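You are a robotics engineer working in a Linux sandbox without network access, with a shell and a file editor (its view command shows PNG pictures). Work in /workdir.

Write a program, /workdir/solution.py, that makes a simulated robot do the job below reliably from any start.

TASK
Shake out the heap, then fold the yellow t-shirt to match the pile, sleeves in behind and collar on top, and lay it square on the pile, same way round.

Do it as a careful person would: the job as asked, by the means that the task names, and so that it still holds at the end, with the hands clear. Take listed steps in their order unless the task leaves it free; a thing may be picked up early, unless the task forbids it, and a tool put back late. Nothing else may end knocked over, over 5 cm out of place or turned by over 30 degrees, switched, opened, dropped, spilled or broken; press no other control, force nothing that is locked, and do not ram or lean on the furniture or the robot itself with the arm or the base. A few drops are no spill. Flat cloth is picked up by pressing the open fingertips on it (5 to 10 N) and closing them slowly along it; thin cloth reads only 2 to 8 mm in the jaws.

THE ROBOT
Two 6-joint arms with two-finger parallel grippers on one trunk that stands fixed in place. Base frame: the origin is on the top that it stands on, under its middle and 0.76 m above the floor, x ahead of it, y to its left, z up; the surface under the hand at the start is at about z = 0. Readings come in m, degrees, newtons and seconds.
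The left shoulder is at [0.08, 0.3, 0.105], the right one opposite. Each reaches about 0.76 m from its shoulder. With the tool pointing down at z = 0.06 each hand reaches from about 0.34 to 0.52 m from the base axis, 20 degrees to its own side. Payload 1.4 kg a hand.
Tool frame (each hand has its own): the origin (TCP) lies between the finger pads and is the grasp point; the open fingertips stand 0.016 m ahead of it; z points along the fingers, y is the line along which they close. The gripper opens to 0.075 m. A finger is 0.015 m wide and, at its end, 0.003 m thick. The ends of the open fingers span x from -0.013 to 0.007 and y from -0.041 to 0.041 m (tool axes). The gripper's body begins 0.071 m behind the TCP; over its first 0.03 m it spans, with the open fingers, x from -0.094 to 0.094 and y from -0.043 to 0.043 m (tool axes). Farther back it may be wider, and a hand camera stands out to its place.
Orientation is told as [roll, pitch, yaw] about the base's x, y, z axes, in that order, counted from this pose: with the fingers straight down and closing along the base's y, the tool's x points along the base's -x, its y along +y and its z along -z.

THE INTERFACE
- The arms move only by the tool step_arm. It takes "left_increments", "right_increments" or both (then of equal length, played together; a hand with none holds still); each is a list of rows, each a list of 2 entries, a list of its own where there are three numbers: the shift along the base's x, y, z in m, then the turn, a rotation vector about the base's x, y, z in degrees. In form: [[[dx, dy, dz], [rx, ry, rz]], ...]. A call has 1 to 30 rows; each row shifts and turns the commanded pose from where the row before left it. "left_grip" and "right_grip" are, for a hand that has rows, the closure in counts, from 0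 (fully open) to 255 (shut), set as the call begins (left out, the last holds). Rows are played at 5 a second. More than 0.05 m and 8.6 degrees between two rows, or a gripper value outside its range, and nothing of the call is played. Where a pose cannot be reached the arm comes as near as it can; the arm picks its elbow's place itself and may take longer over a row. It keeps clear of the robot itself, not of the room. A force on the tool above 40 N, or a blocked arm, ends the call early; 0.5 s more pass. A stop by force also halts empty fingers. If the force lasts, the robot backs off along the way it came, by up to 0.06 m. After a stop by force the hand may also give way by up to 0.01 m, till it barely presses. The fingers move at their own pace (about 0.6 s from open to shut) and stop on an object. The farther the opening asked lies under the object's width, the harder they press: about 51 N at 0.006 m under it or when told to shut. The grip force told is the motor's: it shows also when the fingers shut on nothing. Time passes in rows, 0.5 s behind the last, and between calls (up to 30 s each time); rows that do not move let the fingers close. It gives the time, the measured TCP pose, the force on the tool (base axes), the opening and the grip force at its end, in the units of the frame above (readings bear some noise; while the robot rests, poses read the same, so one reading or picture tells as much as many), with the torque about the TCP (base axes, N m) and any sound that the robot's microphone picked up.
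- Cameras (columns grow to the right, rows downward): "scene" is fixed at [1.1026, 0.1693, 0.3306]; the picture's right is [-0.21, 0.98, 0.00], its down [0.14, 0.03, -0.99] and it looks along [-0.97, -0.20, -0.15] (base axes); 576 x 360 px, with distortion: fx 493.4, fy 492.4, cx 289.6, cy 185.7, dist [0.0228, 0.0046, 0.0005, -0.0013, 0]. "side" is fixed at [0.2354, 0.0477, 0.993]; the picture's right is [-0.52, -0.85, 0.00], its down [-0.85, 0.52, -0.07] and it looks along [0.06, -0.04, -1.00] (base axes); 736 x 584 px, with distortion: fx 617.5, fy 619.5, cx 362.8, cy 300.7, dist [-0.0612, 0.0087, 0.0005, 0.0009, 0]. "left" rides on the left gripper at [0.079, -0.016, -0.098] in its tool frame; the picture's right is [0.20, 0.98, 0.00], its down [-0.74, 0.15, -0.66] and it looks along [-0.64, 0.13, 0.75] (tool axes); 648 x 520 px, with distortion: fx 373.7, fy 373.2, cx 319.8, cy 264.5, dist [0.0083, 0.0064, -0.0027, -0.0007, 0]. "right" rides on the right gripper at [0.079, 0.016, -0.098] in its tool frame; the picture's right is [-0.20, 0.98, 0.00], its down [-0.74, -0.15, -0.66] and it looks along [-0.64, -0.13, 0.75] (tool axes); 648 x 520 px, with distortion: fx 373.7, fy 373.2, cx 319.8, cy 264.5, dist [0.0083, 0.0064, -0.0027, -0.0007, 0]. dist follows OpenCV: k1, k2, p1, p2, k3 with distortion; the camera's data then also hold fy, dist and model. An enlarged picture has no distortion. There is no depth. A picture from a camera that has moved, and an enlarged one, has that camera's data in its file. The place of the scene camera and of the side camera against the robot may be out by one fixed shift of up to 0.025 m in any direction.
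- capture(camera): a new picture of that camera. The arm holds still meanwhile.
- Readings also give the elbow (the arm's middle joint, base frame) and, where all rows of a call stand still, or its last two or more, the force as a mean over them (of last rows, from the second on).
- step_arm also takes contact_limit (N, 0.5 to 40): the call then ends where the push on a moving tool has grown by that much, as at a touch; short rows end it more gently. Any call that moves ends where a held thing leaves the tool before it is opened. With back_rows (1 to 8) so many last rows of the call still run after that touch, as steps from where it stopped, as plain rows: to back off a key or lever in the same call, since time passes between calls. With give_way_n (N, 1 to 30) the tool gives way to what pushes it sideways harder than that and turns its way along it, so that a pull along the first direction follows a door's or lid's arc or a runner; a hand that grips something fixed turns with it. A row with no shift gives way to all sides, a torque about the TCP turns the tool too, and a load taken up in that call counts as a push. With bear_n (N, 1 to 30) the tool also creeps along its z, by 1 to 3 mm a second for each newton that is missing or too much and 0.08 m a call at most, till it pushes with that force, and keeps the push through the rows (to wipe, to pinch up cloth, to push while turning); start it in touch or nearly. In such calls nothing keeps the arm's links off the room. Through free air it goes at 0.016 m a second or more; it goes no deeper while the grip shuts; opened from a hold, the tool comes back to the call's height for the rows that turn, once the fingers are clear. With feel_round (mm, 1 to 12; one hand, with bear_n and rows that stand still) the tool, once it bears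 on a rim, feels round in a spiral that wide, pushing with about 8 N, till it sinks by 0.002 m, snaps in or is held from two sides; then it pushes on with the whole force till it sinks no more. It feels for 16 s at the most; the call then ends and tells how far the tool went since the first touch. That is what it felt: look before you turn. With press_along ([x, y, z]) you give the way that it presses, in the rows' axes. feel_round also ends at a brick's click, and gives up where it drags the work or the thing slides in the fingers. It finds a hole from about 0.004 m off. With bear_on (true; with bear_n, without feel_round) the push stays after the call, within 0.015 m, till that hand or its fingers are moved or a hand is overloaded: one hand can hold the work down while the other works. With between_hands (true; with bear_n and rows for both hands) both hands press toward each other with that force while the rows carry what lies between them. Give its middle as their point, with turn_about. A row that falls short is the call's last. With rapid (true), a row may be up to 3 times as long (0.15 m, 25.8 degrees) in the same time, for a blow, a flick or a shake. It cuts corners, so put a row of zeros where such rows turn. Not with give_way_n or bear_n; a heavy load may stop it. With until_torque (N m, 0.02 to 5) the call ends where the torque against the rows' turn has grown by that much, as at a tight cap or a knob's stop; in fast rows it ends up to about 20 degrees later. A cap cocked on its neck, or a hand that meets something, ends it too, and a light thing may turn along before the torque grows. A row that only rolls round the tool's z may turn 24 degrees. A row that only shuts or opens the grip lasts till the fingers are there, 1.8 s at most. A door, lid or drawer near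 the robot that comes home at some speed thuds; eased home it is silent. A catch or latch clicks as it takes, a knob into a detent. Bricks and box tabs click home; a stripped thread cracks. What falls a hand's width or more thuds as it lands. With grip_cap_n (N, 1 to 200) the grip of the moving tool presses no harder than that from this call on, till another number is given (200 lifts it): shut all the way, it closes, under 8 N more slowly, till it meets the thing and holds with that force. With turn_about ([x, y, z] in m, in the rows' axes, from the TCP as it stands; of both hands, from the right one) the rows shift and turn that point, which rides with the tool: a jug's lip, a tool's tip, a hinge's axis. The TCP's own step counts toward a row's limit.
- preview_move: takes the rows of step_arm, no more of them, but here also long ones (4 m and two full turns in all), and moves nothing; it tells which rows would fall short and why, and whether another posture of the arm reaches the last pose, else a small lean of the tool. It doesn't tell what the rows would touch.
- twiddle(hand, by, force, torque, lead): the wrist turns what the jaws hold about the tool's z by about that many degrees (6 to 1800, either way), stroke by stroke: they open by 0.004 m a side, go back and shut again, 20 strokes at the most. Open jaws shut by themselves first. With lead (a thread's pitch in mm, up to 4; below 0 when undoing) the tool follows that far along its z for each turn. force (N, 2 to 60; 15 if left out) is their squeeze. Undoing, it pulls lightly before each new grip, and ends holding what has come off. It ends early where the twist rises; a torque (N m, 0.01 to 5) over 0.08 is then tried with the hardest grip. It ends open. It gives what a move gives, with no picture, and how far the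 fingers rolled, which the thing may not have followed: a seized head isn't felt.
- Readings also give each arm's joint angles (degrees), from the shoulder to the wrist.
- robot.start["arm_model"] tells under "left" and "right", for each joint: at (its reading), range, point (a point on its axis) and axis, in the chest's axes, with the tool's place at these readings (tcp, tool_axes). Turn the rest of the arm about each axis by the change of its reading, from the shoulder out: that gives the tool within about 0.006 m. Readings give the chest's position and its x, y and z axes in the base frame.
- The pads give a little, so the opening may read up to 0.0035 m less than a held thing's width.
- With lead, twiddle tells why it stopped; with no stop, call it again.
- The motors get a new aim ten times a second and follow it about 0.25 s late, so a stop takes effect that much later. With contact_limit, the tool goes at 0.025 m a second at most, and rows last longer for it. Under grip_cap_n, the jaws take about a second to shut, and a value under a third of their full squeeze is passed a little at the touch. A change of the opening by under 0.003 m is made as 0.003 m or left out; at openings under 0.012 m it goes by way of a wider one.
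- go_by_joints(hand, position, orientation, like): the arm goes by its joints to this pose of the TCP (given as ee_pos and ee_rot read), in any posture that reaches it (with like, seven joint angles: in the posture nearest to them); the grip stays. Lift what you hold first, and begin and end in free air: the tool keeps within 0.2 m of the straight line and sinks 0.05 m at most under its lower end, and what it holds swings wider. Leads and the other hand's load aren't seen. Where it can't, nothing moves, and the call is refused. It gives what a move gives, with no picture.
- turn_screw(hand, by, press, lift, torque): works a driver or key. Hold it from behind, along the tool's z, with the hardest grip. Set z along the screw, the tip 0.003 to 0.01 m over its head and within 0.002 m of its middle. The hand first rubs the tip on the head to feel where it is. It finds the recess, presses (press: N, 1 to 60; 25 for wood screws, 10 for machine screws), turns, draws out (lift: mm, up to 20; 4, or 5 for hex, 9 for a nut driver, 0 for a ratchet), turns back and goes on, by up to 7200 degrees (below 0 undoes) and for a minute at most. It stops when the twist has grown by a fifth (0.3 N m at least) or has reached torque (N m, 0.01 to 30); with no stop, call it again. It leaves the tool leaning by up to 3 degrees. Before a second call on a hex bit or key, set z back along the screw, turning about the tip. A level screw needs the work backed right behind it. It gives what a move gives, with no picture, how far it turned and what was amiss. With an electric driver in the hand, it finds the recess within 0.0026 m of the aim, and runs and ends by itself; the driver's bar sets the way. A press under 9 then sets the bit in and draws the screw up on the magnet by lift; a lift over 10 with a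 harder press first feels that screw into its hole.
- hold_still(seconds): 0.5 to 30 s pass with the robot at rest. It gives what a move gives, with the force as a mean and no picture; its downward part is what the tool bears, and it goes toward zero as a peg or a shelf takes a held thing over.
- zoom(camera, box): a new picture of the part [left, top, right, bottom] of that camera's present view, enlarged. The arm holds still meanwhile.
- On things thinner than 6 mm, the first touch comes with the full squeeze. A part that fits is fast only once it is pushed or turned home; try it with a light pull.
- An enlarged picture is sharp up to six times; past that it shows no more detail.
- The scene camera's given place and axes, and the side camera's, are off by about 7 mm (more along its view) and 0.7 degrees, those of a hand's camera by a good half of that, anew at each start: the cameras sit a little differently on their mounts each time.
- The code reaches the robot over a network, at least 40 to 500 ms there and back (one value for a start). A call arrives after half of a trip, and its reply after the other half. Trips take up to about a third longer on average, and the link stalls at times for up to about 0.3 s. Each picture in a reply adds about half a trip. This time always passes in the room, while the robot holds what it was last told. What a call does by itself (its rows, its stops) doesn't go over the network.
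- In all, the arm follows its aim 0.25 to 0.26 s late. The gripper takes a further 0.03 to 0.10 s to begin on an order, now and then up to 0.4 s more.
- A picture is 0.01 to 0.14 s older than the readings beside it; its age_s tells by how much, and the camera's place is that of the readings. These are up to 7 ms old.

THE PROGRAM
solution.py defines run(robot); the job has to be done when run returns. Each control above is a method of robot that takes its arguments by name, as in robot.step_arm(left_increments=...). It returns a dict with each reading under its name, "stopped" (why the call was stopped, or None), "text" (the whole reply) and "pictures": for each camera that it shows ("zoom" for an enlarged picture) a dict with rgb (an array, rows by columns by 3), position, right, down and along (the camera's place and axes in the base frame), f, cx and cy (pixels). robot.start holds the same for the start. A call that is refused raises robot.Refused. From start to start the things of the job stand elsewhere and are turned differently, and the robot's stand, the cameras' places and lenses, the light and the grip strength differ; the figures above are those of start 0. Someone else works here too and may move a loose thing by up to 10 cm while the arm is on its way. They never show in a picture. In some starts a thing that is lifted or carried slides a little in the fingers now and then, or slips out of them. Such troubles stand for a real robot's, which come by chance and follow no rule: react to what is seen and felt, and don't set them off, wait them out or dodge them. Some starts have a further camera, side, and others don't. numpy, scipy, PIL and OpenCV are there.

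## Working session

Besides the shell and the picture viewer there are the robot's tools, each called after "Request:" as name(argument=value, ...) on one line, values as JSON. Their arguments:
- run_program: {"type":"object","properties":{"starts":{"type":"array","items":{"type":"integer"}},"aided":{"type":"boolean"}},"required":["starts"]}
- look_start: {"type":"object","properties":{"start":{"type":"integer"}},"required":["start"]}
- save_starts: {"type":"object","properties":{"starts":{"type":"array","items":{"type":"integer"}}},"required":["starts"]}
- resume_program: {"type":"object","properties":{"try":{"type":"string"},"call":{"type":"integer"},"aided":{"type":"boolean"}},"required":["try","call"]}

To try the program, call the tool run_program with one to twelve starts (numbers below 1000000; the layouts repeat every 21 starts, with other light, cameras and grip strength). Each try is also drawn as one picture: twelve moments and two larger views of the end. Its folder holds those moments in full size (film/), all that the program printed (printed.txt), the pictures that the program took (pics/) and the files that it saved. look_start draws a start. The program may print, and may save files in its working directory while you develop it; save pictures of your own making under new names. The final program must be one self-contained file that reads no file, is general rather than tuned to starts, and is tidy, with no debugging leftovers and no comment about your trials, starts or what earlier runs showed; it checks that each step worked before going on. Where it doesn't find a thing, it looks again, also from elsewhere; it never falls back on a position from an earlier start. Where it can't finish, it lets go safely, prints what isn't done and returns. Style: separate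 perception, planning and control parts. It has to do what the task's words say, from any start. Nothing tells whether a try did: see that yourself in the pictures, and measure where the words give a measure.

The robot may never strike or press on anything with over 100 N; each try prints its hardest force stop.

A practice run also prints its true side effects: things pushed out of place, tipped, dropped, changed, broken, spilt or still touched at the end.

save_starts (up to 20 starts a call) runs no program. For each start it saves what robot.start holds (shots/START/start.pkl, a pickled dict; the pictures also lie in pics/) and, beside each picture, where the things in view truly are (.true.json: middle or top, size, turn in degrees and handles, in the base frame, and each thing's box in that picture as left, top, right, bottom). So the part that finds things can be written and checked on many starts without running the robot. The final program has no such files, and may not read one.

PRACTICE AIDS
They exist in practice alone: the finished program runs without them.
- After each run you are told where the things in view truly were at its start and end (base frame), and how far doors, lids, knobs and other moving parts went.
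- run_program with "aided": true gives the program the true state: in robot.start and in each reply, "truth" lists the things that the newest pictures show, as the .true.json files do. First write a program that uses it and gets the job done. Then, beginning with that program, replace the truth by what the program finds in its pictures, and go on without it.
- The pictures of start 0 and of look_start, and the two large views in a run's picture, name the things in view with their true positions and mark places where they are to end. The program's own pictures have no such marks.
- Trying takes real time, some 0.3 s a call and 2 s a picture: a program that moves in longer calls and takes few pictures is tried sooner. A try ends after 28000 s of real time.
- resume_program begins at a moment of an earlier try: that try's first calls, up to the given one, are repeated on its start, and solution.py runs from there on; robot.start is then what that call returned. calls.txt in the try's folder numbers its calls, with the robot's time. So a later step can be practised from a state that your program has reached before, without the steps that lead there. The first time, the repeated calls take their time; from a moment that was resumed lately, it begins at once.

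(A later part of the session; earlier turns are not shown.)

```bash
cd /workdir/dev; cat src/b_perception.py
```

```text
# ======================================================================================
# Perception
# ======================================================================================

CELL = 0.002                                # the maps' grid; rows run along x, columns along y
MAP_ORIGIN, MAP_SHAPE = vec(-0.1, -0.7), (540, 700)
CLOTH_Z = 0.004

# Half the shirt's outline: u from the collar's tips toward the hem, t from the middle.
TOP_EDGE = [(0.015, 0), (0.012, 0.035), (0.0, 0.054), (0.010, 0.064), (0.037, 0.137)]
SLEEVE = [(0.037, 0.137), (0.066, 0.195), (0.102, 0.252), (0.188, 0.207), (0.185, 0.168)]
BODY = [(0.185, 0.168), (0.45, 0.153), (0.45, 0)]
SHIRT_LENGTH = 0.45
FOLDED = TOP_EDGE[:4] + [(0.022, 0.093), (0.213, 0.083), (0.222, 0.074), (0.223, 0)]
FOLDED_LENGTH, PILE_TOP = 0.223, 0.042

COLLAR_SHOWS, FRONT_SHOWS = 2.65, 0.052
PILE_BERTH = 0.035

UNSEEN, OTHER, TABLE, SHIRT, PILE_BLUE, PILE_GREEN = range(6)


def mirrored(half):
    """Both halves of an outline that begins or ends on the middle line."""
    half = np.array(half, float)
    return np.vstack([half[::-1] * (1, -1), half])


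SHIRT_OUTLINE = resample(mirrored(TOP_EDGE + SLEEVE[1:] + BODY[1:]), 0.006)
FOLDED_OUTLINE = resample(mirrored(FOLDED), 0.006)


def cell_of(xy):
    return (np.asarray(xy) - MAP_ORIGIN) / CELL


def place_of(cells):
    return np.asarray(cells) * CELL + MAP_ORIGIN


MAP_PLACES = place_of(np.moveaxis(np.indices(MAP_SHAPE), 0, -1)).astype(np.float32)


def sample(grid, xy):
    """A map's values at these places."""
    cells = np.moveaxis(cell_of(xy), -1, 0)
    return ndimage.map_coordinates(grid, cells, order=1, mode="nearest", output=np.float32)


def disc(radius):
    return cv2.getStructuringElement(cv2.MORPH_ELLIPSE, (2 * radius + 1,) * 2)


def grown(mask, radius):
    return cv2.dilate(mask.astype(np.uint8), disc(radius)) > 0


def opened(mask, radius):
    return cv2.morphologyEx(mask.astype(np.uint8), cv2.MORPH_OPEN, disc(radius)) > 0


def closed(mask, radius):
    return cv2.morphologyEx(mask.astype(np.uint8), cv2.MORPH_CLOSE, disc(radius)) > 0


def depth_in(mask):
    """The distance from a mask's border in cells: positive inside, negative outside."""
    inside = cv2.distanceTransform(mask.astype(np.uint8), cv2.DIST_L2, 5)
    outside = cv2.distanceTransform((~mask).astype(np.uint8), cv2.DIST_L2, 5)
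    return np.clip(np.where(mask, inside - 0.5, 0.5 - outside), -1e3, 1e3)


def border_of(mask):
    """The outer border of a mask's largest patch, as (row, column), in order."""
    contours = cv2.findContours(mask.astype(np.uint8), cv2.RETR_EXTERNAL, cv2.CHAIN_APPROX_NONE)[0]
    return max(contours, key=cv2.contourArea)[:, 0, ::-1].astype(float)


def classify(rgb):
    """What each pixel shows, by its colour against the grey of the table."""
    log = np.log(cv2.GaussianBlur(rgb, (0, 0), 0.7).astype(np.float32) + 6)
    red, yellow, light = log[..., 0] - log[..., 1], log[..., 1] - log[..., 2], log[..., 1]
    grey = (np.abs(red) < 0.15) & (yellow > -0.22) & (yellow < 0.12) & (light > math.log(95))
    if grey.mean() > 0.03:
        red, yellow = red - np.median(red[grey]), yellow - np.median(yellow[grey])
    labels = np.full(light.shape, OTHER, np.uint8)
    labels[(np.abs(red) < 0.09) & (red + yellow < 0.13) & (yellow > -0.14)] = TABLE
    labels[(red < -0.2) & (yellow < -0.1)] = PILE_BLUE
    labels[(red < -0.17) & (yellow > 0.05)] = PILE_GREEN
    labels[(yellow > 0.58) & (red > 0.02) & (red < 0.5) & (yellow > 1.9 * red)] = SHIRT
    return labels


class View:
    """One picture, with the geometry that lays it on the table."""

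    def __init__(self, name, picture, bodies=(), shift=(0, 0)):
        self.name, self.rgb = name, picture["rgb"]
        self.position = np.asarray(picture["position"], float)
        self.axes = np.array([picture[k] for k in ("right", "down", "along")], float)
        self.focal = vec(picture["f"], picture.get("fy") or picture["f"])
        self.centre = vec(picture["cx"], picture["cy"])
        dist = picture.get("dist")
        self.dist = np.zeros(5) if dist is None else np.asarray(dist, float)
        self.labels = classify(self.rgb)
        for body in bodies:
            self._hide(body)
        self.position = self.position + at(shift, 0)

    def _hide(self, body):
        """Marks what a part of the robot may cover as unseen, unless it is plainly cloth."""
        body = body[(body - self.position) @ self.axes[2] > 0.02]
        if len(body) > 2:
            cover = np.zeros(self.labels.shape, np.uint8)
            cv2.fillConvexPoly(cover, cv2.convexHull(self.pixels(body).astype(np.int32)), 1)
            self.labels[(cover > 0) & (self.labels < SHIRT)] = UNSEEN

    def camera(self, change=None):
        """The camera's place and axes after a small turn (degrees) and shift."""
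        if change is None:
            return self.position, self.axes
        turn = Rotation.from_rotvec(change[:3], degrees=True).as_matrix()
        return self.position + change[3:], self.axes @ turn.T

    def pixels(self, points, change=None):
        position, axes = self.camera(change)
        d = (points - position) @ axes.T
        depth = np.maximum(d[..., 2], 1e-3)
        x, y = np.clip(d[..., 0] / depth, -3, 3), np.clip(d[..., 1] / depth, -3, 3)
        k1, k2, p1, p2, _ = self.dist
        r2 = x * x + y * y
        scale = 1 + k1 * r2 + k2 * r2 * r2
        return np.stack([x * scale + 2 * p1 * x * y + p2 * (r2 + 2 * x * x),
                         y * scale + 2 * p2 * x * y + p1 * (r2 + 2 * y * y)], -1) * self.focal + self.centre

    def rays(self, pixels):
        matrix = np.array([[self.focal[0], 0, self.centre[0]], [0, self.focal[1], self.centre[1]], [0, 0, 1]])
        flat = cv2.undistortPoints(np.asarray(pixels, float).reshape(-1, 1, 2), matrix, self.dist)[:, 0]
        return np.c_[flat, np.ones(len(flat))]

    def ground(self, rays, z, change=None):
        position, axes = self.camera(change)
        d = rays @ axes
        return position + d * ((z - position[2]) / np.minimum(d[:, 2], -0.05))[:, None]

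    def laid(self, image, z, smooth=False):
        """An image of this picture's size, laid on the map at this height."""
        step = 10
        coarse = place_of(np.moveaxis(np.indices(np.array(MAP_SHAPE) // step), 0, -1) * step + (step - 1) / 2)
        uv = self.pixels(np.dstack([coarse, np.full(coarse.shape[:2], z)])).astype(np.float32)
        uv = cv2.resize(uv, MAP_SHAPE[::-1], interpolation=cv2.INTER_LINEAR)
        return cv2.remap(image, uv[..., 0], uv[..., 1], cv2.INTER_LINEAR if smooth else cv2.INTER_NEAREST)

    def steepness(self):
        """For each cell of the map, the sine of the angle under which the camera sees it."""
        return self.position[2] / np.hypot(norm(MAP_PLACES - self.position[:2]), self.position[2])


def patch_near(mask, place, least_area):
    """The patch of a mask that lies nearest to a place, or None."""
    count, index, stats, centres = cv2.connectedComponentsWithStats(opened(mask, 1).astype(np.uint8))
    large = [k for k in range(1, count) if stats[k, cv2.CC_STAT_AREA] * CELL ** 2 >= least_area]
    if not large:
        return None
    return index == min(large, key=lambda k: norm(place_of(centres[k, ::-1]) - place))


def shirt_in(labels, place):
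    """The shirt's silhouette on a map of labels: the yellow patch near the place, holes filled."""
    patch = patch_near(closed(labels == SHIRT, 2), place, 0.006)
    if patch is None or norm(MAP_PLACES[patch].mean(0) - place) > 0.42:
        return None
    return ndimage.binary_fill_holes(patch)


def align(views, place):
    """Corrects the hand cameras' poses so that all views agree on the shirt's outline."""
    marks = []
    for view in views:
        labels = view.laid(view.labels, CLOTH_Z)
        shirt = shirt_in(labels, place)
        if shirt is None:
            continue
        known = ~grown(labels == UNSEEN, 3)
        border = border_of(shirt).astype(int)
        border = border[known[tuple(border.T)]][::4]
        if len(border) > 15:
            rays = view.rays(view.pixels(np.c_[place_of(border), np.full(len(border), CLOTH_Z)]))
            marks.append((view, rays, depth_in(shirt) * CELL, known.astype(np.float32)))
    loose = [view for view, *_ in marks if view.name in HANDS]
    if len(marks) < 2:
        return
    spread = vec(2.5, 2.5, 2.5, 0.006, 0.006, 0.006)

    def misfit(x, scale):
        change = {view: x[6 * k:6 * k + 6] * spread for k, view in enumerate(loose)}
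        terms = [x]
        for view, rays, _, _ in marks:
            points = view.ground(rays, CLOTH_Z, change.get(view))
            for other, _, depth, known in marks:
                if other is not view:
                    position, axes = other.camera(change.get(other))
                    seen_at = other.ground((points - position) @ axes.T, CLOTH_Z)[:, :2]
                    gap = (sample(depth, seen_at) - CELL / 2) / scale
                    terms.append(np.arctan(gap) * sample(known, seen_at))
        return np.concatenate(terms)

    x = np.zeros(6 * len(loose))
    for scale in (0.02, 0.005):
        x = optimize.least_squares(misfit, x + 1e-3, args=(scale,), max_nfev=10,
                                   jac=lambda x, scale: slopes(misfit, x, scale)).x
    for k, view in enumerate(loose):
        view.position, view.axes = view.camera(x[6 * k:6 * k + 6] * spread)


def slopes(function, x, *args):
    here = function(x, *args)
    return np.stack([(function(x + 0.02 * e, *args) - here) / 0.02 for e in np.eye(len(x))], -1)


class Scene:
    """The views of one moment, merged into a map of the table."""

    def __init__(self, views, place):
        self.views = views
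        self.labels, self.light = self.merged(CLOTH_Z)
        self.shirt = shirt_in(self.labels, place)
        if self.shirt is not None:
            self.depth = depth_in(self.shirt) * CELL
            self.points = MAP_PLACES[self.shirt].astype(float)
            self.centre, self.area = self.points.mean(0), len(self.points) * CELL ** 2
            self.border = place_of(border_of(self.shirt))
            self.seen = sample(grown(self.labels == UNSEEN, 3), self.border) < 0.5

    def merged(self, z):
        """Labels and brightness at this height, each cell from the view that sees it best."""
        labels, light = np.zeros(MAP_SHAPE, np.uint8), np.zeros(MAP_SHAPE, np.float32)
        best = np.zeros(MAP_SHAPE)
        for view in self.views:
            own = view.laid(view.labels, z)
            merit = np.where(own == UNSEEN, 0, view.steepness() + (view.name == "side"))
            better = merit > best
            labels[better], best[better] = own[better], merit[better]
            light[better] = view.laid(view.rgb.mean(2).astype(np.float32), z, smooth=True)[better]
        return labels, light

    def whole(self):
        return self.shirt is not None and self.seen.mean() > 0.985


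def smooth_border(scene):
    """The silhouette's border in even steps of one cell."""
    border = ndimage.gaussian_filter1d(scene.border, 1.0, axis=0, mode="wrap")
    return resample(np.vstack([border, border[:1]]), CELL)[:-1]


Corner = namedtuple("Corner", "merit place inward edges")


def corners_of(scene, reach=0.028):
    """The silhouette's sharp corners, best first: (merit, place, inward direction, its two edges)."""
    border, n = smooth_border(scene), int(reach / CELL)
    back, ahead = np.roll(border, n, 0) - border, np.roll(border, -n, 0) - border
    cosine = (back * ahead).sum(1) / (norm(back) * norm(ahead) + 1e-9)
    crooked = np.zeros(len(border))
    for sign, chord in ((1, back), (-1, ahead)):
        for k in range(3, n - 1, 2):
            d = np.roll(border, sign * k, 0) - border
            off = np.abs(d[:, 0] * chord[:, 1] - d[:, 1] * chord[:, 0]) / (norm(chord) + 1e-9)
            crooked = np.maximum(crooked, off)
    convex = sample(scene.depth, border + (back + ahead) / 3) > 0
    seen = sample(grown(scene.labels == UNSEEN, 4), border) < 0.5
    merit = np.minimum(cosine, 0.05) - 90 * crooked + 6 * norm(border - scene.centre)
    peaks = (cosine == ndimage.maximum_filter1d(cosine, n, mode="wrap")) & (cosine > -0.7) & convex & seen
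    found = []
    for i in np.flatnonzero(peaks):
        edges = back[i] / norm(back[i]), ahead[i] / norm(ahead[i])
        found.append(Corner(merit[i], border[i], angle_of(edges[0] + edges[1]), [angle_of(e) for e in edges]))
    return sorted(found, key=lambda corner: -corner.merit)


def fitted(scene, outline, frame, scale=0.006):
    """The frame near this one in which an outline lies best on the silhouette's border."""
    def gaps(x):
        moved = Frame(frame.origin + x[:2] * 0.01, frame.angle + x[2] * 3)
        return np.arctan(sample(scene.depth, moved.world(outline)) / scale)

    x = optimize.least_squares(gaps, np.zeros(3), jac=lambda x: slopes(gaps, x), max_nfev=20).x
    return Frame(frame.origin + x[:2] * 0.01, frame.angle + x[2] * 3)


Collar = namedtuple("Collar", "frame merit front")


def find_collar(scene):
    """The stretch of the silhouette's border that is most like the collar: a hollow arc between
    two tips, with a seam behind it."""
    border, shade = smooth_border(scene), shade_of(scene.light, scene.shirt)
    way = np.roll(border, -2, 0) - np.roll(border, 2, 0)
    inward = way[:, ::-1] * (1, -1) / (norm(way)[:, None] + 1e-9)
    inward *= np.sign(np.mean(sample(scene.depth, border + 0.006 * inward)))
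    middle = (np.roll(border, 6, 0) + np.roll(border, -6, 0)) / 2
    pointed = np.clip(((middle - border) * inward).sum(1) / 0.005, 0, 1)
    seams = np.array([sample(shade, border + d * inward) for d in np.arange(0.009, 0.0165, 0.0015)])
    best = (-math.inf, None)
    for length in range(44, 64, 2):
        index = (np.arange(len(border))[:, None] + np.arange(length + 1)) % len(border)
        arcs = border[index] - border[index[:, :1]]
        width = norm(arcs[:, -1])[:, None] + 1e-9
        along = arcs[:, -1] / width
        across = along[:, ::-1] * (1, -1)
        across *= np.sign((across * inward[index[:, length // 2]]).sum(1))[:, None]
        bow = 1 - (2 * np.einsum("npi,ni->np", arcs, along) / width - 1) ** 2
        offset = np.einsum("npi,ni->np", arcs, across)
        hollow = (offset * bow).sum(1) / ((bow * bow).sum(1) + 1e-9)
        rough = (offset - hollow[:, None] * bow).std(1)
        seam = np.percentile(seams[:, index[:, 7:-7]], 35, axis=2).max(0)
        merit = (np.clip(seam / 0.03, -1, 1.3) + np.minimum(hollow / 0.01, 1) - np.maximum(hollow - 0.022, 0) / 0.01
                 + 0.6 * (pointed[index[:, 0]] + pointed[index[:, -1]]) - rough / 0.003)
        i = merit.argmax()
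        if merit[i] > best[0]:
            best = (merit[i], Frame(border[index[i, [0, -1]]].mean(0), angle_of(across[i])))
    merit, frame = best
    return Collar(frame, merit, neckline_strength(shade, frame))


Folded = namedtuple("Folded", "frame seen misfit sure")


def find_folded(mask, hidden, light):
    """A folded shirt's frame, the share of its outline that is seen, the misfit there, and
    whether its neckline bears the direction out."""
    depth, known = depth_in(mask) * CELL, (~grown(hidden, 3)).astype(np.float32)
    middle = vec(FOLDED_LENGTH / 2, 0)

    def frame_at(x):
        return Frame(Frame(x[:2] * 0.01, x[2] * 3).world(-middle), x[2] * 3)

    def gaps(x):
        outline = frame_at(x).world(FOLDED_OUTLINE)
        seen = sample(known, outline)
        return np.r_[np.arctan(sample(depth, outline) / 0.008) * seen, 0.6 * (1 - seen)]

    shade, fits = shade_of(light, mask), []
    for angle in range(0, 360, 30):
        fit = optimize.least_squares(gaps, vec(*MAP_PLACES[mask].mean(0) * 100, angle / 3),
                                     jac=lambda x: slopes(gaps, x), max_nfev=15)
        fits.append((fit.cost, frame_at(fit.x)))
    fits = [(cost, frame, neckline_strength(shade, frame)) for cost, frame in sorted(fits, key=lambda f: f[0])[:6]]
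    _, frame, neckline = min(fits, key=lambda fit: fit[0] - 500 * min(fit[2], 0.04))
    outline = frame.world(FOLDED_OUTLINE)
    seen = sample(known, outline) > 0.5
    misfit = np.abs(sample(depth, outline[seen])).mean() if seen.any() else math.inf
    return Folded(frame, seen.mean(), misfit, neckline > 0.025)


def find_pile(scene):
    """The pile's top shirt, or None."""
    labels, light = scene.merged(PILE_TOP - 0.004)
    top = patch_near(closed(labels == PILE_BLUE, 2), vec(0.35, 0), 0.012)
    if top is None:
        return None
    return find_folded(ndimage.binary_fill_holes(top), (labels == UNSEEN) | (labels == SHIRT), light)


def shade_of(light, mask):
    """How much darker each cell of a garment is than the cloth around it."""
    inner = (~grown(~mask, 2)).astype(np.float32)
    log = np.log(light + 5)
    near, far = (cv2.GaussianBlur(log * inner, (0, 0), s) / (cv2.GaussianBlur(inner, (0, 0), s) + 1e-4)
                 for s in (0.8, 4))
    return (far - near) * inner


def neckline_strength(shade, frame):
    """How plainly the deep front neckline shows below the collar's tips at this frame."""
    a = np.radians(np.linspace(-62, 62, 30))
    depth, width, aside = (g[..., None] for g in np.meshgrid(
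        np.arange(0.048, 0.076, 0.002), (0.056, 0.062, 0.068), np.arange(-0.008, 0.009, 0.004)))
    arcs = np.stack([depth * np.cos(a), width * np.sin(a) + aside], -1)
    return float(np.median(sample(shade, frame.world(arcs)), -1).max())


def border_place(scene, start, way, length):
    """The place that far along the silhouette's border from a start, and the inward direction there."""
    border = smooth_border(scene)
    i = norm(border - start).argmin()
    sense = 1 if (border[(i + 8) % len(border)] - border[i - 8]) @ way > 0 else -1
    i += sense * round(length / CELL)
    behind, here, ahead = (border[(i + k) % len(border)] for k in (-8, 0, 8))
    return here, max((angle_of(ahead - behind) + turn for turn in (90, -90)),
                     key=lambda a: sample(scene.depth, here + 0.01 * unit(a)[None])[0])


def inward_at(scene, place):
    """The direction in which one gets deepest into the silhouette from a place."""
    ways = np.array([unit(angle) for angle in range(0, 360, 15)])
    return ways[sample(scene.depth, place + 0.015 * ways).argmax()]


def filling(outline, step=0.01):
    """Points that fill an outline evenly."""
    outline = np.asarray(outline, np.float32)
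    grid = np.stack(np.meshgrid(*(np.arange(lo + step / 2, hi, step)
                                  for lo, hi in zip(outline.min(0), outline.max(0)))), -1).reshape(-1, 2)
    return grid[[cv2.pointPolygonTest(outline, tuple(map(float, p)), False) > 0 for p in grid]]


SHIRT_FILLING = filling(SHIRT_OUTLINE)
Flat = namedtuple("Flat", "frame body sleeves stray")


def find_flat(scene, collar):
    """How well the silhouette is that of the shirt spread out: its frame, the shares of the body and
    of the two sleeves that are there, and the area outside the pattern."""
    u, t = SHIRT_OUTLINE[:, 0], np.abs(SHIRT_OUTLINE[:, 1])
    outline = np.vstack([SHIRT_OUTLINE[u > 0.22]] + 4 * [SHIRT_OUTLINE[(u < 0.03) & (t < 0.07)]])
    toward_hem = angle_of(scene.centre - collar.frame.origin)
    frame = fitted(scene, outline, Frame(collar.frame.origin, toward_hem), 0.01)
    there = sample(scene.depth, frame.world(SHIRT_FILLING)) > -0.004
    u, t = SHIRT_FILLING.T
    sleeves = [there[(u < 0.19) & (side * t > 0.165)].mean() for side in (1, -1)]
    body = there[np.abs(t) < 0.15].mean()
    return Flat(frame, body, sleeves, max(0.0, scene.area - there.sum() * 0.01 ** 2))


def offset_seen(depth, view, label, place, z):
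    """How far a close view shows a patch near a place from where a map has it, and the misfit left."""
    half, search, band = 40, 25, 0.008
    labels = view.laid(view.labels, z)
    near = np.clip(depth_in(closed(labels == label, 2)) * CELL, -band, band)
    weight = ~grown(labels == UNSEEN, 4) * np.exp(-0.5 * (norm(MAP_PLACES - place) / 0.04) ** 2)
    row, column = np.round(cell_of(place)).astype(int)

    def window(grid, size):
        return cv2.getRectSubPix(grid.astype(np.float32), (2 * size + 1,) * 2, (float(column), float(row)))

    weight = window(weight, half)
    cost = cv2.matchTemplate(window(np.clip(depth, -band, band), half + search), window(near, half),
                             cv2.TM_SQDIFF, mask=np.sqrt(weight)) / (weight.sum() + 1e-6)
    offsets = (search - np.moveaxis(np.indices(cost.shape), 0, -1)) * CELL
    best = np.unravel_index((cost + 0.003 * norm(offsets) ** 2).argmin(), cost.shape)
    return offsets[best], math.sqrt(max(cost[best], 0))


class Room:
    """What is known of the table: where its top ends and where the pile and other things stand."""

    def __init__(self):
        self.labels = np.zeros(MAP_SHAPE, np.uint8)
        self.edge = self.pile = None

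    def learn(self, scene):
        fresh = scene.labels != UNSEEN
        if scene.shirt is not None:
            fresh &= ~grown(scene.shirt, 4)
        self.labels[fresh] = scene.labels[fresh]
        beyond = opened(closed((self.labels == OTHER) | (self.labels == SHIRT), 2), 10)
        self.edge = -depth_in(beyond) * CELL
        self.pile = -depth_in(opened(closed(self.labels >= PILE_BLUE, 3), 5)) * CELL

    def pile_place(self):
        return MAP_PLACES[self.pile < 0].mean(0) if (self.pile < 0).any() else None

    def free(self, places):
        """Whether the fingers can be set on the table at these places."""
        return (sample(self.edge, places) > 0.015) & (sample(self.pile, places) > PILE_BERTH)

    def hazard(self, places):
        """How bad it is for cloth to lie at these places."""
        return (np.clip((0.015 - sample(self.edge, places)) / 0.03, 0, 4)
                + 1.5 * np.clip((0.015 - sample(self.pile, places)) / 0.03, 0, 2))
```

```bash
cd /workdir/dev; cat src/c_planning.py
```

```text
# ======================================================================================
# Planning
# ======================================================================================
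# A waypoint is (x, y, z, heading, tilt, roll) of the fingertips.

# One pinch with one or both hands and what follows it. grips: a waypoint for each hand; legs: lists
# of waypoints for each hand, with a shake between two legs; rides: the legs belong to the cloth, and
# are shifted along if it is found a little off.
Move = namedtuple("Move", "grips opening legs step rides")

EASING = np.stack(np.meshgrid(np.arange(-36, 37, 12), np.arange(-42, 103, 6), np.arange(-90, 91, 6)), -1).reshape(-1, 3)

SHOULDER_RUN, SHOULDER_SLACK, END_TILT, LAY_X = 0.09, 0.01, -24, 0.15
FOLD_OPENING, FOLD_INSET = 0.034, 0.016
FOLD_LINE = ((0.0, 0.223, 0.45), (0.092, 0.085, 0.078))
HALF_FOLD = "hem2"


def way(xy, z, heading, tilt=0.0, roll=0.0):
    return vec(xy[0], xy[1], z, heading, tilt, roll)


def pose_of(waypoint):
    return Pose(waypoint[:3], attitude(*waypoint[3:]))


def raised(waypoint, by):
    return waypoint + vec(0, 0, by, 0, 0, 0)


def eased(hand, waypoint, costs, floor=0.0):
    """The waypoint with heading, tilt and roll changed as cheaply as the arm allows, and that cost."""
    cost = 25 * strain(hand, waypoint[:3], attitude(*(waypoint[3:] + EASING).T), floor) + np.abs(EASING) @ costs
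    return waypoint + np.r_[0, 0, 0, EASING[cost.argmin()]], cost.min()


def level_grip(hand, place, headings, slack=0, z=0.0):
    """The waypoint that sets both fingertips on a place with about one of these headings, and its cost."""
    turn, tilt, heading = np.meshgrid(np.arange(-slack, slack + 1, 5), np.arange(-40, 41, 2), headings)
    b = bearing(hand, place)
    heading = b + wrap(heading + turn - b)
    rot = attitude(heading, tilt)
    cost = (np.abs(tilt) + 1.2 * np.abs(turn) + 0.1 * np.abs(heading - b)
            + 25 * sum(strain(hand, at(place, z + up), rot) for up in (0, 0.03)))
    best = np.unravel_index(cost.argmin(), cost.shape)
    return way(place, z, heading[best], tilt[best]), cost[best]


def drawn_back(hand, pose, up):
    """The pose raised, and moved away from the arm's foot if it is close to it."""
    out = min(up, 0.1) * np.clip((0.26 - norm(pose.tip[:2] - BASE[hand])) / 0.1, 0, 1)
    return leant(hand, pose.tip + at(out * unit(bearing(hand, pose.tip)), up), pose.rot)


def strain_along(hand, waypoints):
    return sum(strain(hand, *leant(hand, *pose_of(waypoint))) for waypoint in waypoints)


def viewpoint(hand, target):
    """A pose from which the hand's camera looks as steeply as it can at a point, between the fingers."""
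    heading, spin, slant = (g.ravel() for g in np.meshgrid(np.arange(0, 360, 10), np.arange(-180, 180, 15), np.arange(0, 51, 5)))
    rots = about(2, heading) @ about(1, -slant) @ about(2, spin) @ attitude(0, -CAMERA_SLANT)
    sight = rots @ about(1, -CAMERA_SLANT) @ vec(0, 0, 1)
    tips = target - 0.43 * sight - rots @ CAMERA
    q = joints_for(hand, tips, rots)[0]
    cost = (slant + 25 * strain(hand, tips, rots, 0.2) + 0.05 * np.abs(q - LOOK_JOINTS[hand]).sum(1)
            + 1000 * np.maximum(0.22 - tips[:, 2], 0))
    return Pose(tips[cost.argmin()], rots[cost.argmin()]), cost.min()


def heading_for(hand, place, heading):
    """The same heading, counted so that the wrist reaches it without passing its stop."""
    return bearing(hand, place) + wrap(heading - bearing(hand, place))


def roomiest(room, footprint, wished, handled):
    """The frame near the wished one in which a footprint lies best on the free table, with the
    places that the hands must get at (hand, u, t) clear of the pile and well in reach."""
    best = (math.inf, wished)
    shifts = np.stack(np.meshgrid(np.arange(-0.06, 0.061, 0.01), np.arange(-0.16, 0.161, 0.01)), -1).reshape(-1, 2)
    for turn in range(-30, 31, 3):
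        frame = Frame(wished.origin, wished.angle + turn)
        cost = 10 * room.hazard(frame.world(footprint) + shifts[:, None]).mean(1)
        cost += (turn / 45) ** 2 + ((shifts / (0.08, 0.2)) ** 2).sum(1)
        for hand, *place in handled:
            places = frame.world(place) + shifts
            reach = norm(places - BASE[hand])
            cost += (np.maximum(0.2 - reach, 0) / 0.02) ** 2 + (np.maximum(reach - 0.56, 0) / 0.06) ** 2
            cost += (np.maximum(0.18 - norm(places - POST), 0) / 0.02) ** 2
            cost += (np.maximum(PILE_BERTH + 0.015 - sample(room.pile, places), 0) / 0.01) ** 2
        if cost.min() < best[0]:
            best = (cost.min(), Frame(frame.origin + shifts[cost.argmin()], frame.angle))
    return best[1]


def bite(scene, edge, inward, closing, opening):
    """The place just inside an edge where both open fingertips stand on the cloth."""
    places = edge + np.arange(0.012, 0.036, 0.002)[:, None] * unit(inward)
    depth = np.minimum(*(sample(scene.depth, places + side * opening / 2 * unit(closing)) for side in (1, -1)))
    return places[np.minimum(depth, 0.01).argmax()]


def plan_draw(scene, room, favoured):
    """Lifts the shirt by a corner and draws it out across the table, which bares its shoulders."""
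    strip = filling([(0, -0.06), (0.1, -0.08), (0.47, -0.08), (0.47, 0.09), (0.1, 0.09), (0, 0.03)], 0.02)
    lay = roomiest(room, strip, Frame((0.32, -0.235), 90), [("right", 0, 0), ("right", 0.1, 0.06), ("left", 0.37, 0.06)])
    moves = []
    for corner in corners_of(scene):
        along, across = sorted(corner.edges, key=lambda e: abs(wrap(e - angle_of(scene.centre - corner.place))))
        place = corner.place + 0.015 * unit(along) + 0.022 * unit(across)
        if not room.free(place[None])[0]:
            continue
        for hand, turn in (("right", 0), ("left", 180)):
            grip, cost = level_grip(hand, place, [along + turn], 40)
            middle, top, end = lay.world([(0.3, 0), (0.46, 0), (0, 0)])
            heading = heading_for(hand, end, lay.angle + turn)
            leg = [raised(grip, 0.06), way((place + middle) / 2, 0.3, (grip[3] + heading) / 2),
                   way(middle, highest(hand, middle, 0.55), heading), way(top, highest(hand, top, 0.5), heading),
                   way(lay.world((0.05, 0)), 0.07, heading), way(end, 0.015, heading)]
            merit = corner.merit + (place - scene.centre) @ favoured - cost / 150 - 0.2 * (hand == "left")
            moves.append((merit, Move({hand: grip}, 0.04, [{hand: leg}], 0.049, False)))
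    return max(moves, key=lambda move: move[0])[1] if moves else None


def shoulder_edges(scene, collar):
    """For the left and the right hand, a place on a shoulder's edge and the inward direction there."""
    edges = [border_place(scene, collar.frame.world((0, side * 0.05)), side * collar.frame.axes[1], SHOULDER_RUN)
             for side in (1, -1)]
    return sorted(edges, key=lambda edge: -edge[0][1])


def end_edges(scene, room):
    """The same near the two ends of the shirt's near edge, where its sleeves lie once it is drawn out."""
    border = scene.border[room.free(scene.border)]
    return [border_place(scene, border[(border @ (-0.7, side)).argmax()], vec(-0.5, -side), 0.035) for side in (1, -1)]


def plan_shake(scene, room, edges):
    """Lifts the shirt by two places of its top edge, shakes it out and draws it onto the table, hem
    first and away from the robot. None if the hands cannot both get at those places."""
    across = angle_of(edges[0][0] - edges[1][0]) - 90
    places = [bite(scene, edge, inward, across + 90, 0.04) for edge, inward in edges]
    half = (norm(places[0] - places[1]) - SHOULDER_SLACK) / 2
    if half < 0.098 or abs(wrap(across)) > 45 or not room.free(places).all():
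        return None
    depth = 0.014 + np.interp(half, *np.array(TOP_EDGE + SLEEVE[1:3]).T[::-1])
    handled = [(hand, u, SIDE[hand] * t) for hand in HANDS for u, t in ((depth, half), (0.43, 0.14))]
    lay = roomiest(room, SHIRT_FILLING[::3], Frame((LAY_X, 0), 0), handled)
    hanging = SHIRT_LENGTH - depth + 0.025

    def station(choose, radius):
        return min(np.arange(0.1, 0.65, 0.005), key=lambda u: abs(
            choose(norm(lay.world((u, SIDE[hand] * half)) - BASE[hand]) for hand in HANDS) - radius))

    aloft = station(min, 0.37)
    far = station(max, SHOULDER[0] + math.sqrt((FULL_REACH - 0.015) ** 2 - (hanging - SHOULDER[1]) ** 2))
    grips, lift, down = {}, {}, {}
    for hand, place in zip(HANDS, places):
        grips[hand], cost = level_grip(hand, place, [across], 40)
        if cost > 250:
            return None
        t = SIDE[hand] * half
        lift[hand] = [raised(grips[hand], 0.06), way(lay.world((aloft - 0.04, t)), 0.25, lay.angle, 35),
                      way(lay.world((aloft, t)), 0.49, lay.angle, 84)]
        down[hand] = [way(lay.world((far, t)), hanging, lay.angle, 84)]
        down[hand] += [eased(hand, way(lay.world((depth + u, t)), z, lay.angle, tilt), vec(3, 1, 2))[0]
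                       for u, z, tilt in ((0.13, 0.13, 6), (0.025, 0.065, END_TILT), (0, 0.014, END_TILT))]
    return Move(grips, 0.04, [lift, down], 0.047, False)


def arc(start, end, height, count=7):
    """Waypoints from one to another over half an ellipse."""
    a = np.linspace(0, math.pi, count + 1)[1:, None]
    return list(start + (end - start) * (1 - np.cos(a)) / 2 + vec(0, 0, height, 0, 0, 0) * np.sin(a))


def fold_line(u):
    return np.interp(u, *FOLD_LINE)


def plan_flap(scene, frame, room, side, part):
    """Folds a part of one side in over the fold line: the sleeve, the hem's corner, or whatever
    stands out farthest. None if that part stands out no more."""
    local = frame.local(scene.points)
    u, over = local[:, 0], side * local[:, 1] - fold_line(local[:, 0])
    free = (sample(room.edge, scene.points) > 0.012) & (sample(scene.depth, scene.points) > FOLD_INSET - 0.002)
    merit = {"sleeve": over - 0.2 * u - (u > 0.24), "hem": over + 0.6 * u - (u < 0.3), "rest": over}[part]
    i = np.where(free, merit, -9).argmax()
    stands_out = over[i] + FOLD_INSET
    if stands_out < (0.016 if part == "rest" else 0.025):
        return None
    radius = stands_out - FOLD_INSET - FOLD_OPENING / 2
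    target = frame.world((u[i], side * (fold_line(u[i]) - max(radius, 0) + 0.004)))
    options = []
    for hand, turn in itertools.product(HANDS, (0, 180)):
        grip, cost = level_grip(hand, scene.points[i], [frame.angle + turn], 30)
        end = way(target, 0.016 if part == "sleeve" else 0.012, *grip[3:])
        cost += 40 * max(0, norm(target - BASE[hand]) - 0.45) + 50 * norm(scene.points[i] - BASE[hand])
        leg = arc(grip, end, max(0.8 * radius, 0.03))
        options.append((cost + 5 * strain_along(hand, leg), Move({hand: grip}, FOLD_OPENING, [{hand: leg}], 0.025, True)))
    return min(options, key=lambda option: option[0])[1]


def plan_halving(scene, frame):
    """Folds the strip in half."""
    local = frame.local(scene.points)
    length = np.percentile(local[np.abs(local[:, 1]) < 0.06, 0], 99.7)
    grips, legs = {}, {}
    if HALF_FOLD == "hem1":
        start, end = frame.world([(length - 0.018, 0), (2 * FOLDED_LENGTH - length + 0.04, 0)])
        options = [(hand, *level_grip(hand, start, [frame.angle + 90, frame.angle - 90], 70)) for hand in HANDS]
        hand, grip, _ = min(options, key=lambda option: option[2])
        grips[hand], legs[hand] = grip, arc(grip, way(end, 0.028, grip[3]), 0.15, 9)
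    else:
        for hand in HANDS:
            t = 0.073 * SIDE[hand] * (1 if abs(wrap(frame.angle)) < 90 else -1)
            heading = wrap(2 * frame.angle) / 2
            if HALF_FOLD == "hem2":
                start, end = frame.world([(length - 0.016, t), (2 * FOLDED_LENGTH - length + 0.035, t)])
                turns = 0, 45 * SIDE[hand]
            else:
                start, end = frame.world([(0.035, t), (2 * FOLDED_LENGTH - 0.05, t)])
                turns = 45 * SIDE[hand], 0
            grips[hand] = level_grip(hand, start, [heading + turns[0]], 10)[0]
            legs[hand] = arc(grips[hand], way(end, 0.026, heading + turns[1]), 0.15, 9)
    return Move(grips, FOLD_OPENING, [legs], 0.03, True)


def plan_stacking(crease, toward_collar, face_up, pile):
    """Takes the folded shirt by the middle of its crease and lays it on the pile, collar end first."""
    hanging = toward_collar + (0 if face_up else 180)
    place = crease + 0.014 * unit(toward_collar)
    options = []
    for hand in HANDS:
        for turn in (90, -90):
            grip, cost = level_grip(hand, place, [hanging + turn], 10)
            heading = heading_for(hand, pile.world((0.12, 0)), pile.angle + 180 + turn)
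            over = place + 0.17 * unit(toward_collar)
            leg = [raised(grip, 0.04), way(place + 0.06 * unit(toward_collar), 0.14, grip[3]), way(over, 0.25, grip[3]),
                   way((over + pile.origin) / 2, 0.3, (grip[3] + heading) / 2)]
            leg += [way(pile.world((u, 0)), PILE_TOP + z, heading)
                    for u, z in ((-0.025, 0.245), (-0.015, 0.2), (0.17, 0.06), (FOLDED_LENGTH - 0.008, 0.02))]
            leg, costs = zip(*(eased(hand, w, vec(4, 2, 1.2)) for w in leg))
            options.append((cost + np.mean(costs), Move({hand: grip}, 0.055, [{hand: list(leg)}], 0.03, False)))
    return min(options, key=lambda option: option[0])[1]
```

```bash
cd /workdir/dev; cat src/d_control.py src/e_job.py src/z_hooks.py
```

```text
# ======================================================================================
# Control
# ======================================================================================

STILL = [[0, 0, 0], [0, 0, 0]]
HOVER, PINCH_FORCE, EMPTY = 0.05, 6, 0.0008
STROKE = (0.03, 0, -0.07)


class Unfinished(Exception):
    """The job cannot be carried on."""


class Arms:
    """Moves the two arms and keeps their latest readings."""

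    def __init__(self, robot):
        self.robot, self.reading = robot, robot.start
        self.waypoint = {}

    def pose(self, hand):
        rot = Rotation.from_euler("xyz", self.reading[hand + "_ee_rot"], degrees=True).as_matrix() @ DOWN
        return Pose(np.array(self.reading[hand + "_ee_pos"]) + rot @ TIP, rot)

    def opening(self, hand):
        return self.reading[hand + "_grip_width"]

    def holding(self, hands):
        return all(self.opening(hand) > EMPTY for hand in hands)

    def step(self, rows, opening=None, **options):
        """Plays rows for one hand or both; False if something stopped them."""
        if opening is not None:
            options.update({hand + "_grip": round(255 * (1 - opening / 0.075)) for hand in rows})
        for first in range(0, len(next(iter(rows.values()))), 30):
            self.reading = self.robot.step_arm(**{hand + "_increments": rows[hand][first:first + 30]
                                                  for hand in rows}, **options)
            if self.reading["stopped"]:
                return False
        return True

    def play(self, paths, opening=None, rapid=False, pause=0):
        """Goes through poses, one row for each unless the step to it is too long for that."""
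        longest, widest = (0.11, 22) if rapid else (0.049, 8.4)
        rows = {hand: [STILL] * pause for hand in paths}
        here = {hand: self.pose(hand) for hand in paths}
        for poses in zip(*paths.values()):
            steps = {}
            for hand, pose in zip(paths, poses):
                steps[hand] = (pose.tip - pose.rot @ TIP - here[hand].tip + here[hand].rot @ TIP,
                               Rotation.from_matrix(pose.rot @ here[hand].rot.T).as_rotvec(degrees=True))
                here[hand] = pose
            count = max(1, *(math.ceil(max(norm(d) / longest, norm(w) / widest)) for d, w in steps.values()))
            for hand, (d, w) in steps.items():
                rows[hand] += [[(d / count).tolist(), (w / count).tolist()]] * count
        return self.step(rows, opening, **({"rapid": True} if rapid else {}))

    def travel(self, goals, opening=None):
        """Goes briskly through free air to each hand's poses in turn, with the joints turning evenly."""
        paths = {hand: [] for hand in goals}
        here = {hand: self.pose(hand) for hand in goals}
        for poses in zip(*goals.values()):
            ends = {hand: (joints_for(hand, *here[hand])[0], joints_for(hand, *pose)[0])
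                    for hand, pose in zip(goals, poses)}
            count = max(math.ceil(max(np.abs(b - a).max() / 15, norm(pose.tip - here[hand].tip) / 0.07))
                        for (hand, (a, b)), pose in zip(ends.items(), poses))
            for (hand, (a, b)), pose in zip(ends.items(), poses):
                lowest = min(here[hand].tip[2], pose.tip[2], 0.13)
                for q in np.linspace(a, b, count + 1)[1:-1]:
                    tip, rot = skeleton(hand, q)[0]
                    paths[hand].append(leant(hand, at(tip, max(tip[2], lowest)), rot))
                paths[hand].append(pose)
                here[hand] = pose
        return self.play(paths, opening, rapid=True)

    def park(self):
        """Raises both hands, shut, to where their cameras look down on the table."""
        goals = {hand: [skeleton(hand, LOOK_JOINTS[hand])[0]] for hand in HANDS}
        for _ in range(2):
            away = {hand: poses for hand, poses in goals.items()
                    if norm(self.pose(hand).tip - poses[0].tip) > 0.03 or self.opening(hand) > 0.005}
            if away:
                self.travel(away, 0.0)

    def hover(self, grips, opening):
        """Brings the open fingers over their grips; False if they do not get there."""
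        goals = {hand: [drawn_back(hand, pose_of(raised(grip, HOVER)), 0.08), leant(hand, *pose_of(raised(grip, HOVER)))]
                 for hand, grip in grips.items()}
        self.travel(goals, opening)
        return self.arrived({hand: poses[-1] for hand, poses in goals.items()}, 0.03)

    def pinch(self, grips):
        """Presses the fingertips on the cloth, closes them along it and raises it a little."""
        near = {hand: Pose(grip[:3] - 0.012 * pose_of(grip).rot[:, 2], pose_of(grip).rot)
                for hand, grip in grips.items()}
        for _ in range(2):
            self.play({hand: [pose] for hand, pose in near.items()})
            if all(norm((self.pose(hand).tip - pose.tip)[:2]) < 0.005 for hand, pose in near.items()):
                break
        self.step({hand: [STILL] * 4 for hand in grips}, bear_n=PINCH_FORCE)
        self.step({hand: [STILL] * 3 for hand in grips}, 0.0, bear_n=PINCH_FORCE)
        self.step({hand: [[[0, 0, 0.025], [0, 0, 0]]] for hand in grips})
        self.waypoint.update(grips)
        return self.holding(grips)

    def carry(self, legs, step):
        """Carries the cloth through waypoints in steps of at most this length, for as long as either
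        hand has it; False if a hand loses it or does not arrive."""
        paths = {hand: [] for hand in legs}
        here = {hand: np.r_[self.pose(hand).tip, self.waypoint[hand][3:]] for hand in legs}
        for waypoints in zip(*legs.values()):
            count = max(math.ceil(max(norm((w - here[hand])[:3]) / step, norm((w - here[hand])[3:]) / 8, 0.1))
                        for hand, w in zip(legs, waypoints))
            for hand, waypoint in zip(legs, waypoints):
                paths[hand] += [leant(hand, *pose_of(w)) for w in np.linspace(here[hand], waypoint, count + 1)[1:]]
                here[hand] = waypoint
        self.waypoint.update(here)
        for _ in range(3):
            self.play(paths)
            if self.arrived({hand: path[-1] for hand, path in paths.items()}, 0.02):
                return self.holding(legs)
            if not any(self.holding([hand]) for hand in legs):
                break
            gaps = sum(norm([pose.tip for pose in path] - self.pose(hand).tip) for hand, path in paths.items())
            paths = {hand: path[gaps.argmin():] for hand, path in paths.items()}
        return False

    def arrived(self, poses, within):
        return all(norm(self.pose(hand).tip - pose.tip) < within for hand, pose in poses.items())

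    def shake(self, hands):
        stroke = vec(*STROKE)
        rows = [[stroke.tolist(), [0, 0, 0]], STILL, [(-stroke).tolist(), [0, 0, 0]], STILL] * 2
        return self.step({hand: rows for hand in hands}, rapid=True) and self.holding(hands)

    def release(self, hands):
        """Opens the fingers a little and draws them up out of the cloth."""
        paths = {}
        for hand in hands:
            clear = leant(hand, self.pose(hand).tip + vec(0, 0, 0.035), self.pose(hand).rot)
            paths[hand] = [clear] + [drawn_back(hand, clear, up) for up in (0.03, 0.06)]
        self.play(paths, 0.026, pause=3)


class Eyes:
    """Takes the pictures and keeps what they have taught about the room and the fixed camera."""

    def __init__(self, robot, arms):
        self.robot, self.arms = robot, arms
        self.fixed = ["side"] if "side" in robot.start["pictures"] else []
        self.shift = np.zeros(2)
        self.shirt_place = vec(0.3, 0)
        self.room = Room()

    def view(self, camera):
        picture = self.robot.capture(camera=camera)["pictures"][camera]
        bodies = []
        for hand in HANDS:
            bodies += finger_bodies(self.arms.pose(hand), self.arms.opening(hand))
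            if hand != camera:
                bodies += arm_bodies(hand, self.arms.pose(hand))
        return View(camera, picture, bodies, self.shift if camera == "side" else (0, 0))

    def look(self, survey=False):
        """The table as it is now, with the hands out of the way."""
        self.arms.park()
        views = [self.view(camera) for camera in self.fixed]
        scene = Scene(views, self.shirt_place)
        if survey or not scene.whole():
            views = views + [self.view(hand) for hand in HANDS]
            if not survey:
                align(views, self.shirt_place)
            wider = Scene(views, self.shirt_place)
            self.room.learn(wider)
            scene = scene if scene.whole() else wider
        if scene.shirt is None:
            raise Unfinished("the yellow t-shirt is not to be seen")
        self.room.learn(scene)
        self.shirt_place = scene.centre
        return scene

    def find_pile(self, scene):
        """The frame of the pile's top shirt, from a hand's camera over it if the scene does not show it well."""
        pile = find_pile(scene) if len(scene.views) == len(self.fixed) else None
        for attempt in range(3):
            if pile is not None and pile.sure and pile.seen > 0.7 and pile.misfit < 0.005:
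                return pile.frame
            target = self.room.pile_place() if pile is None else pile.frame.world((FOLDED_LENGTH / 2, 0))
            if target is None:
                target = Frame((0.1, 0), (40, -40, 0)[attempt]).world((0.45, 0))
            poses = {hand: viewpoint(hand, at(target, PILE_TOP)) for hand in HANDS}
            hand = min(HANDS, key=lambda hand: poses[hand][1])
            self.arms.park()
            self.arms.travel({hand: [poses[hand][0]]}, 0.075)
            views = [self.view(hand)]
            self.arms.step({hand: [STILL] * 3}, 0.0)
            pile = find_pile(Scene(views + [self.view(hand)], self.shirt_place))
        raise Unfinished("the pile is not to be seen")

    def offset(self, scene, hand, place):
        """Where the hovering hand's camera finds the cloth, from where the scene has it; None if
        the cloth there is no longer as it was."""
        offset, misfit = offset_seen(scene.depth, self.view(hand), SHIRT, place, CLOTH_Z)
        if misfit > 0.0045 or norm(offset) > 0.045:
            return None
        if scene.views[0].name == "side":
            self.shift = self.shift + 0.4 * np.clip(offset, -0.02, 0.02)
        return offset


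# ======================================================================================
# The job
# ======================================================================================

class Job:
    def __init__(self, robot):
        self.arms = Arms(robot)
        self.eyes = Eyes(robot, self.arms)
        self.room = self.eyes.room
        self.scene = None

    def perform(self, move):
        """Carries out a move and looks at what came of it; False if it was broken off."""
        done = self.handle(move)
        ends = np.mean([leg[-1][:2] for leg in move.legs[-1].values()], 0)
        self.eyes.shirt_place = (self.eyes.shirt_place + ends) / 2
        self.scene = self.eyes.look()
        return done

    def handle(self, move):
        arms, hands = self.arms, list(move.grips)
        if not arms.hover(move.grips, move.opening):
            return False
        shifts = {}
        for hand, grip in move.grips.items():
            offset = self.eyes.offset(self.scene, hand, grip[:2])
            if offset is None:
                return False
            shifts[hand] = way(offset, 0, 0)
        grips = {hand: grip + shifts[hand] for hand, grip in move.grips.items()}
        if not arms.pinch(grips):
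            missed = {hand: grips[hand] + way(0.008 * inward_at(self.scene, move.grips[hand][:2]), 0, 0)
                      for hand in hands if not arms.holding([hand])}
            arms.play({hand: [pose_of(raised(grip, 0.03))] for hand, grip in missed.items()}, move.opening, pause=2)
            arms.pinch(missed)
        held = arms.holding(hands)
        done = held
        for number, legs in enumerate(move.legs if held else []):
            if number and done:
                done = arms.shake(hands)
            if any(arms.holding([hand]) for hand in hands):
                done &= arms.carry({hand: [w + move.rides * shifts[hand] for w in leg] for hand, leg in legs.items()},
                                   move.step)
        arms.release(hands)
        return done

    def shake_out(self):
        """Gets the shirt flat on the table, back up and hem away from the robot, and gives its frame."""
        history = []
        for _ in range(SPREAD_TRIES):
            scene, move = self.scene, None
            collar = find_collar(scene)
            shows, back_up = collar.merit > COLLAR_SHOWS, collar.front < FRONT_SHOWS
            turned = shows and back_up != (abs(wrap(collar.frame.angle)) < 90)
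            if shows and not turned:
                flat = find_flat(scene, collar)
                if back_up and "shoulders" in history and flat.body > (GOOD_FLAT if history.count("shoulders") < 2 else 0.86):
                    return flat.frame
                if history[-2:] != ["shoulders"] * 2:
                    kind, move = "shoulders", plan_shake(scene, self.room, shoulder_edges(scene, collar))
            if move is None and history and not turned and history[-2:] != ["ends"] * 2 and (
                    history[-1] == "draw" or scene.area > 0.07):
                kind, move = "ends", plan_shake(scene, self.room, end_edges(scene, self.room))
            if move is None:
                favoured = vec(0, 0) if not history else vec(-4, 5 if turned or history[-1] == "draw" else -5)
                kind, move = "draw", plan_draw(scene, self.room, favoured)
            if move is None:
                break
            history.append(kind)
            self.perform(move)
        raise Unfinished("the t-shirt would not lie flat")

    def fold_sides(self, frame):
        for side, part in ((1, "sleeve"), (1, "hem"), (-1, "sleeve"), (-1, "hem"), (1, "rest"), (-1, "rest")):
            for _ in range(2):
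                move = plan_flap(self.scene, frame, self.room, side, part)
                if move is None or self.perform(move):
                    break

    def do(self):
        self.scene = self.eyes.look(survey=True)
        frame = self.shake_out()
        self.fold_sides(frame)
        self.perform(plan_halving(self.scene, frame))
        face_up = HALF_FOLD == "collar2"
        toward = frame.angle + (0 if face_up else 180)
        local = Frame(frame.origin, toward).local(self.scene.points)
        u = np.percentile(local[np.abs(local[:, 1]) < 0.04, 0], 0.5)
        t = np.mean(np.percentile(local[local[:, 0] < u + 0.06, 1], (2, 98)))
        pile = self.eyes.find_pile(self.scene)
        self.perform(plan_stacking(Frame(frame.origin, toward).world((u, t)), toward, face_up, pile))


SPREAD_TRIES, GOOD_FLAT = 8, 0.92


def run(robot):
    job = Job(robot)
    try:
        job.do()
    except Unfinished as reason:
        print("Not done:", reason)


# ---- development hooks (not part of the final program)
import builtins, time as _time, os as _os, pickle as _pickle, traceback as _tb
def print(*a,**k):
    with open('log.txt','a') as f: builtins.print(*a,file=f)
def _r(x,n=3):
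    if isinstance(x,Frame): return (_r(x.origin),round(wrap(x.angle),1))
    if isinstance(x,np.ndarray): return np.round(x,n).tolist()
    if isinstance(x,dict): return {k:_r(v,n) for k,v in x.items()}
    if isinstance(x,(tuple,list)): return [_r(v,n) for v in x]
    if isinstance(x,(float,np.floating)): return round(float(x),4)
    return x
class _Spy:
    def __init__(s,robot): s.r=robot; s.start=robot.start; s.Refused=robot.Refused; s.n=0; s.t0=_time.time(); s.truth={}; s.t=0
    def __getattr__(s,k): return getattr(s.r,k)
    def capture(s,camera):
        r=s.r.capture(camera=camera); s.n+=1
        for t in r.get('truth') or []: s.truth[t['name']]=t
        print('[%d] pic %s'%(s.n,camera)); return r
    def step_arm(s,**k):
        l=s.r.step_arm(**k); s.n+=1; s.t=l['time_s']
        names=[f.name for f in _tb.extract_stack()]; tag=[n for n in names if n in('park','hover','pinch','carry','shake','release','peer','stroke','push')]
        o='[%d] %-7s t=%.1f w=%.0f'%(s.n,tag[-1] if tag else '',l['time_s'],_time.time()-s.t0)
        for h in HANDS:
            if h+'_increments' in k:
                R=Rotation.from_euler('xyz',l[h+'_ee_rot'],degrees=True).as_matrix()@DOWN
                o+=' |%s%d %s %s F%s g%s'%(h[0],len(k[h+'_increments']),_r(np.array(l[h+'_ee_pos'])+R@TIP),[round(v) for v in l[h+'_ee_rot']],[round(v) for v in l[h+'_wrist_force']],l[h+'_grip_width'])
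        extra=[x for x in l['text'].split('\n') if x and not x.startswith(('time_s','left_','right_','chest','left joints','right joints','stops so far'))]
        print(o.replace(', ',','),('## '+str(extra)[:400]) if extra else '',('STOPPED '+str(l['stopped'])) if l['stopped'] else ''); return l
def _watch(name,show):
    f=globals()[name]
    def g(*a,**k):
        r=f(*a,**k); print('   ',name,str(show(r,a)).replace(', ',',')); return r
    globals()[name]=g
_mv=lambda r,a:([x for x in a if isinstance(x,(str,int))],r and (_r(r.grips),'->',{h:_r(l[-1]) for h,l in r.legs[-1].items()}))
for _n in list(globals()):
    if _n.startswith('plan_'): _watch(_n,_mv)
    elif _n.startswith('find_') or _n in('offset_seen','roomiest'): _watch(_n,lambda r,a:_r(r))
_look=Eyes.look
def _look2(self,*a,**k):
    sc=_look(self,*a,**k); spy=self.robot; y=spy.truth.get('yellow t-shirt')
    print('    LOOK %d views %d area %.4f centre %s shift %s'%(spy.n,len(sc.views),sc.area,_r(sc.centre),_r(self.shift)), y and 'TRUTH c %s top %s open %s neck %s'%(y['centre'],y['top_z'],y['lies_open'],y['neck']))
    im=np.zeros(MAP_SHAPE+(3,),np.uint8); best=np.zeros(MAP_SHAPE)
    for v in sc.views:
        m=np.where(v.laid(v.labels,CLOTH_Z)==UNSEEN,0,v.steepness()+(v.name=='side')); b=m>best
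        im[b]=v.laid(v.rgb,CLOTH_Z,True)[b]; best[b]=m[b]
    cv2.imwrite('map_%03d.png'%spy.n,im[...,::-1])
    if spy.t>MAX_T: raise Unfinished('dev time limit')
    return sc
Eyes.look=_look2
_rel=Arms.release
def _rel2(self,hands):
    spy=self.robot
    if 'side' in spy.start['pictures']:
        v=View('side',spy.capture('side')['pictures']['side']); cv2.imwrite('pre_%03d.png'%spy.n,v.laid(v.rgb,CLOTH_Z,True)[...,::-1])
    if PRE_SCENE: spy.capture('scene')
    return _rel(self,hands)
Arms.release=_rel2
_shk=Arms.shake
def _shk2(self,hands):
    r=_shk(self,hands)
    if PRE_SCENE: self.robot.capture('scene')
    return r
Arms.shake=_shk2
PRE_SCENE=True
MAX_T=1e9
_run=run
def run(robot):
    key=str(robot.start['left_ee_pos'])+str(robot.start['right_ee_pos'])+str(np.round(robot.start['pictures']['scene']['position'],4).tolist())
    v=VARIANTS.get(key,{}); globals().update(v); print('variant',v,_os.getcwd())
    spy=_Spy(robot)
    try: _run(spy)
    except Exception: print(_tb.format_exc())
    for cam in ('scene',): spy.capture(cam)
    print('END',_r({k:{a:b for a,b in t.items() if a!='box'} for k,t in spy.truth.items() if 'shirt' in k}))
```

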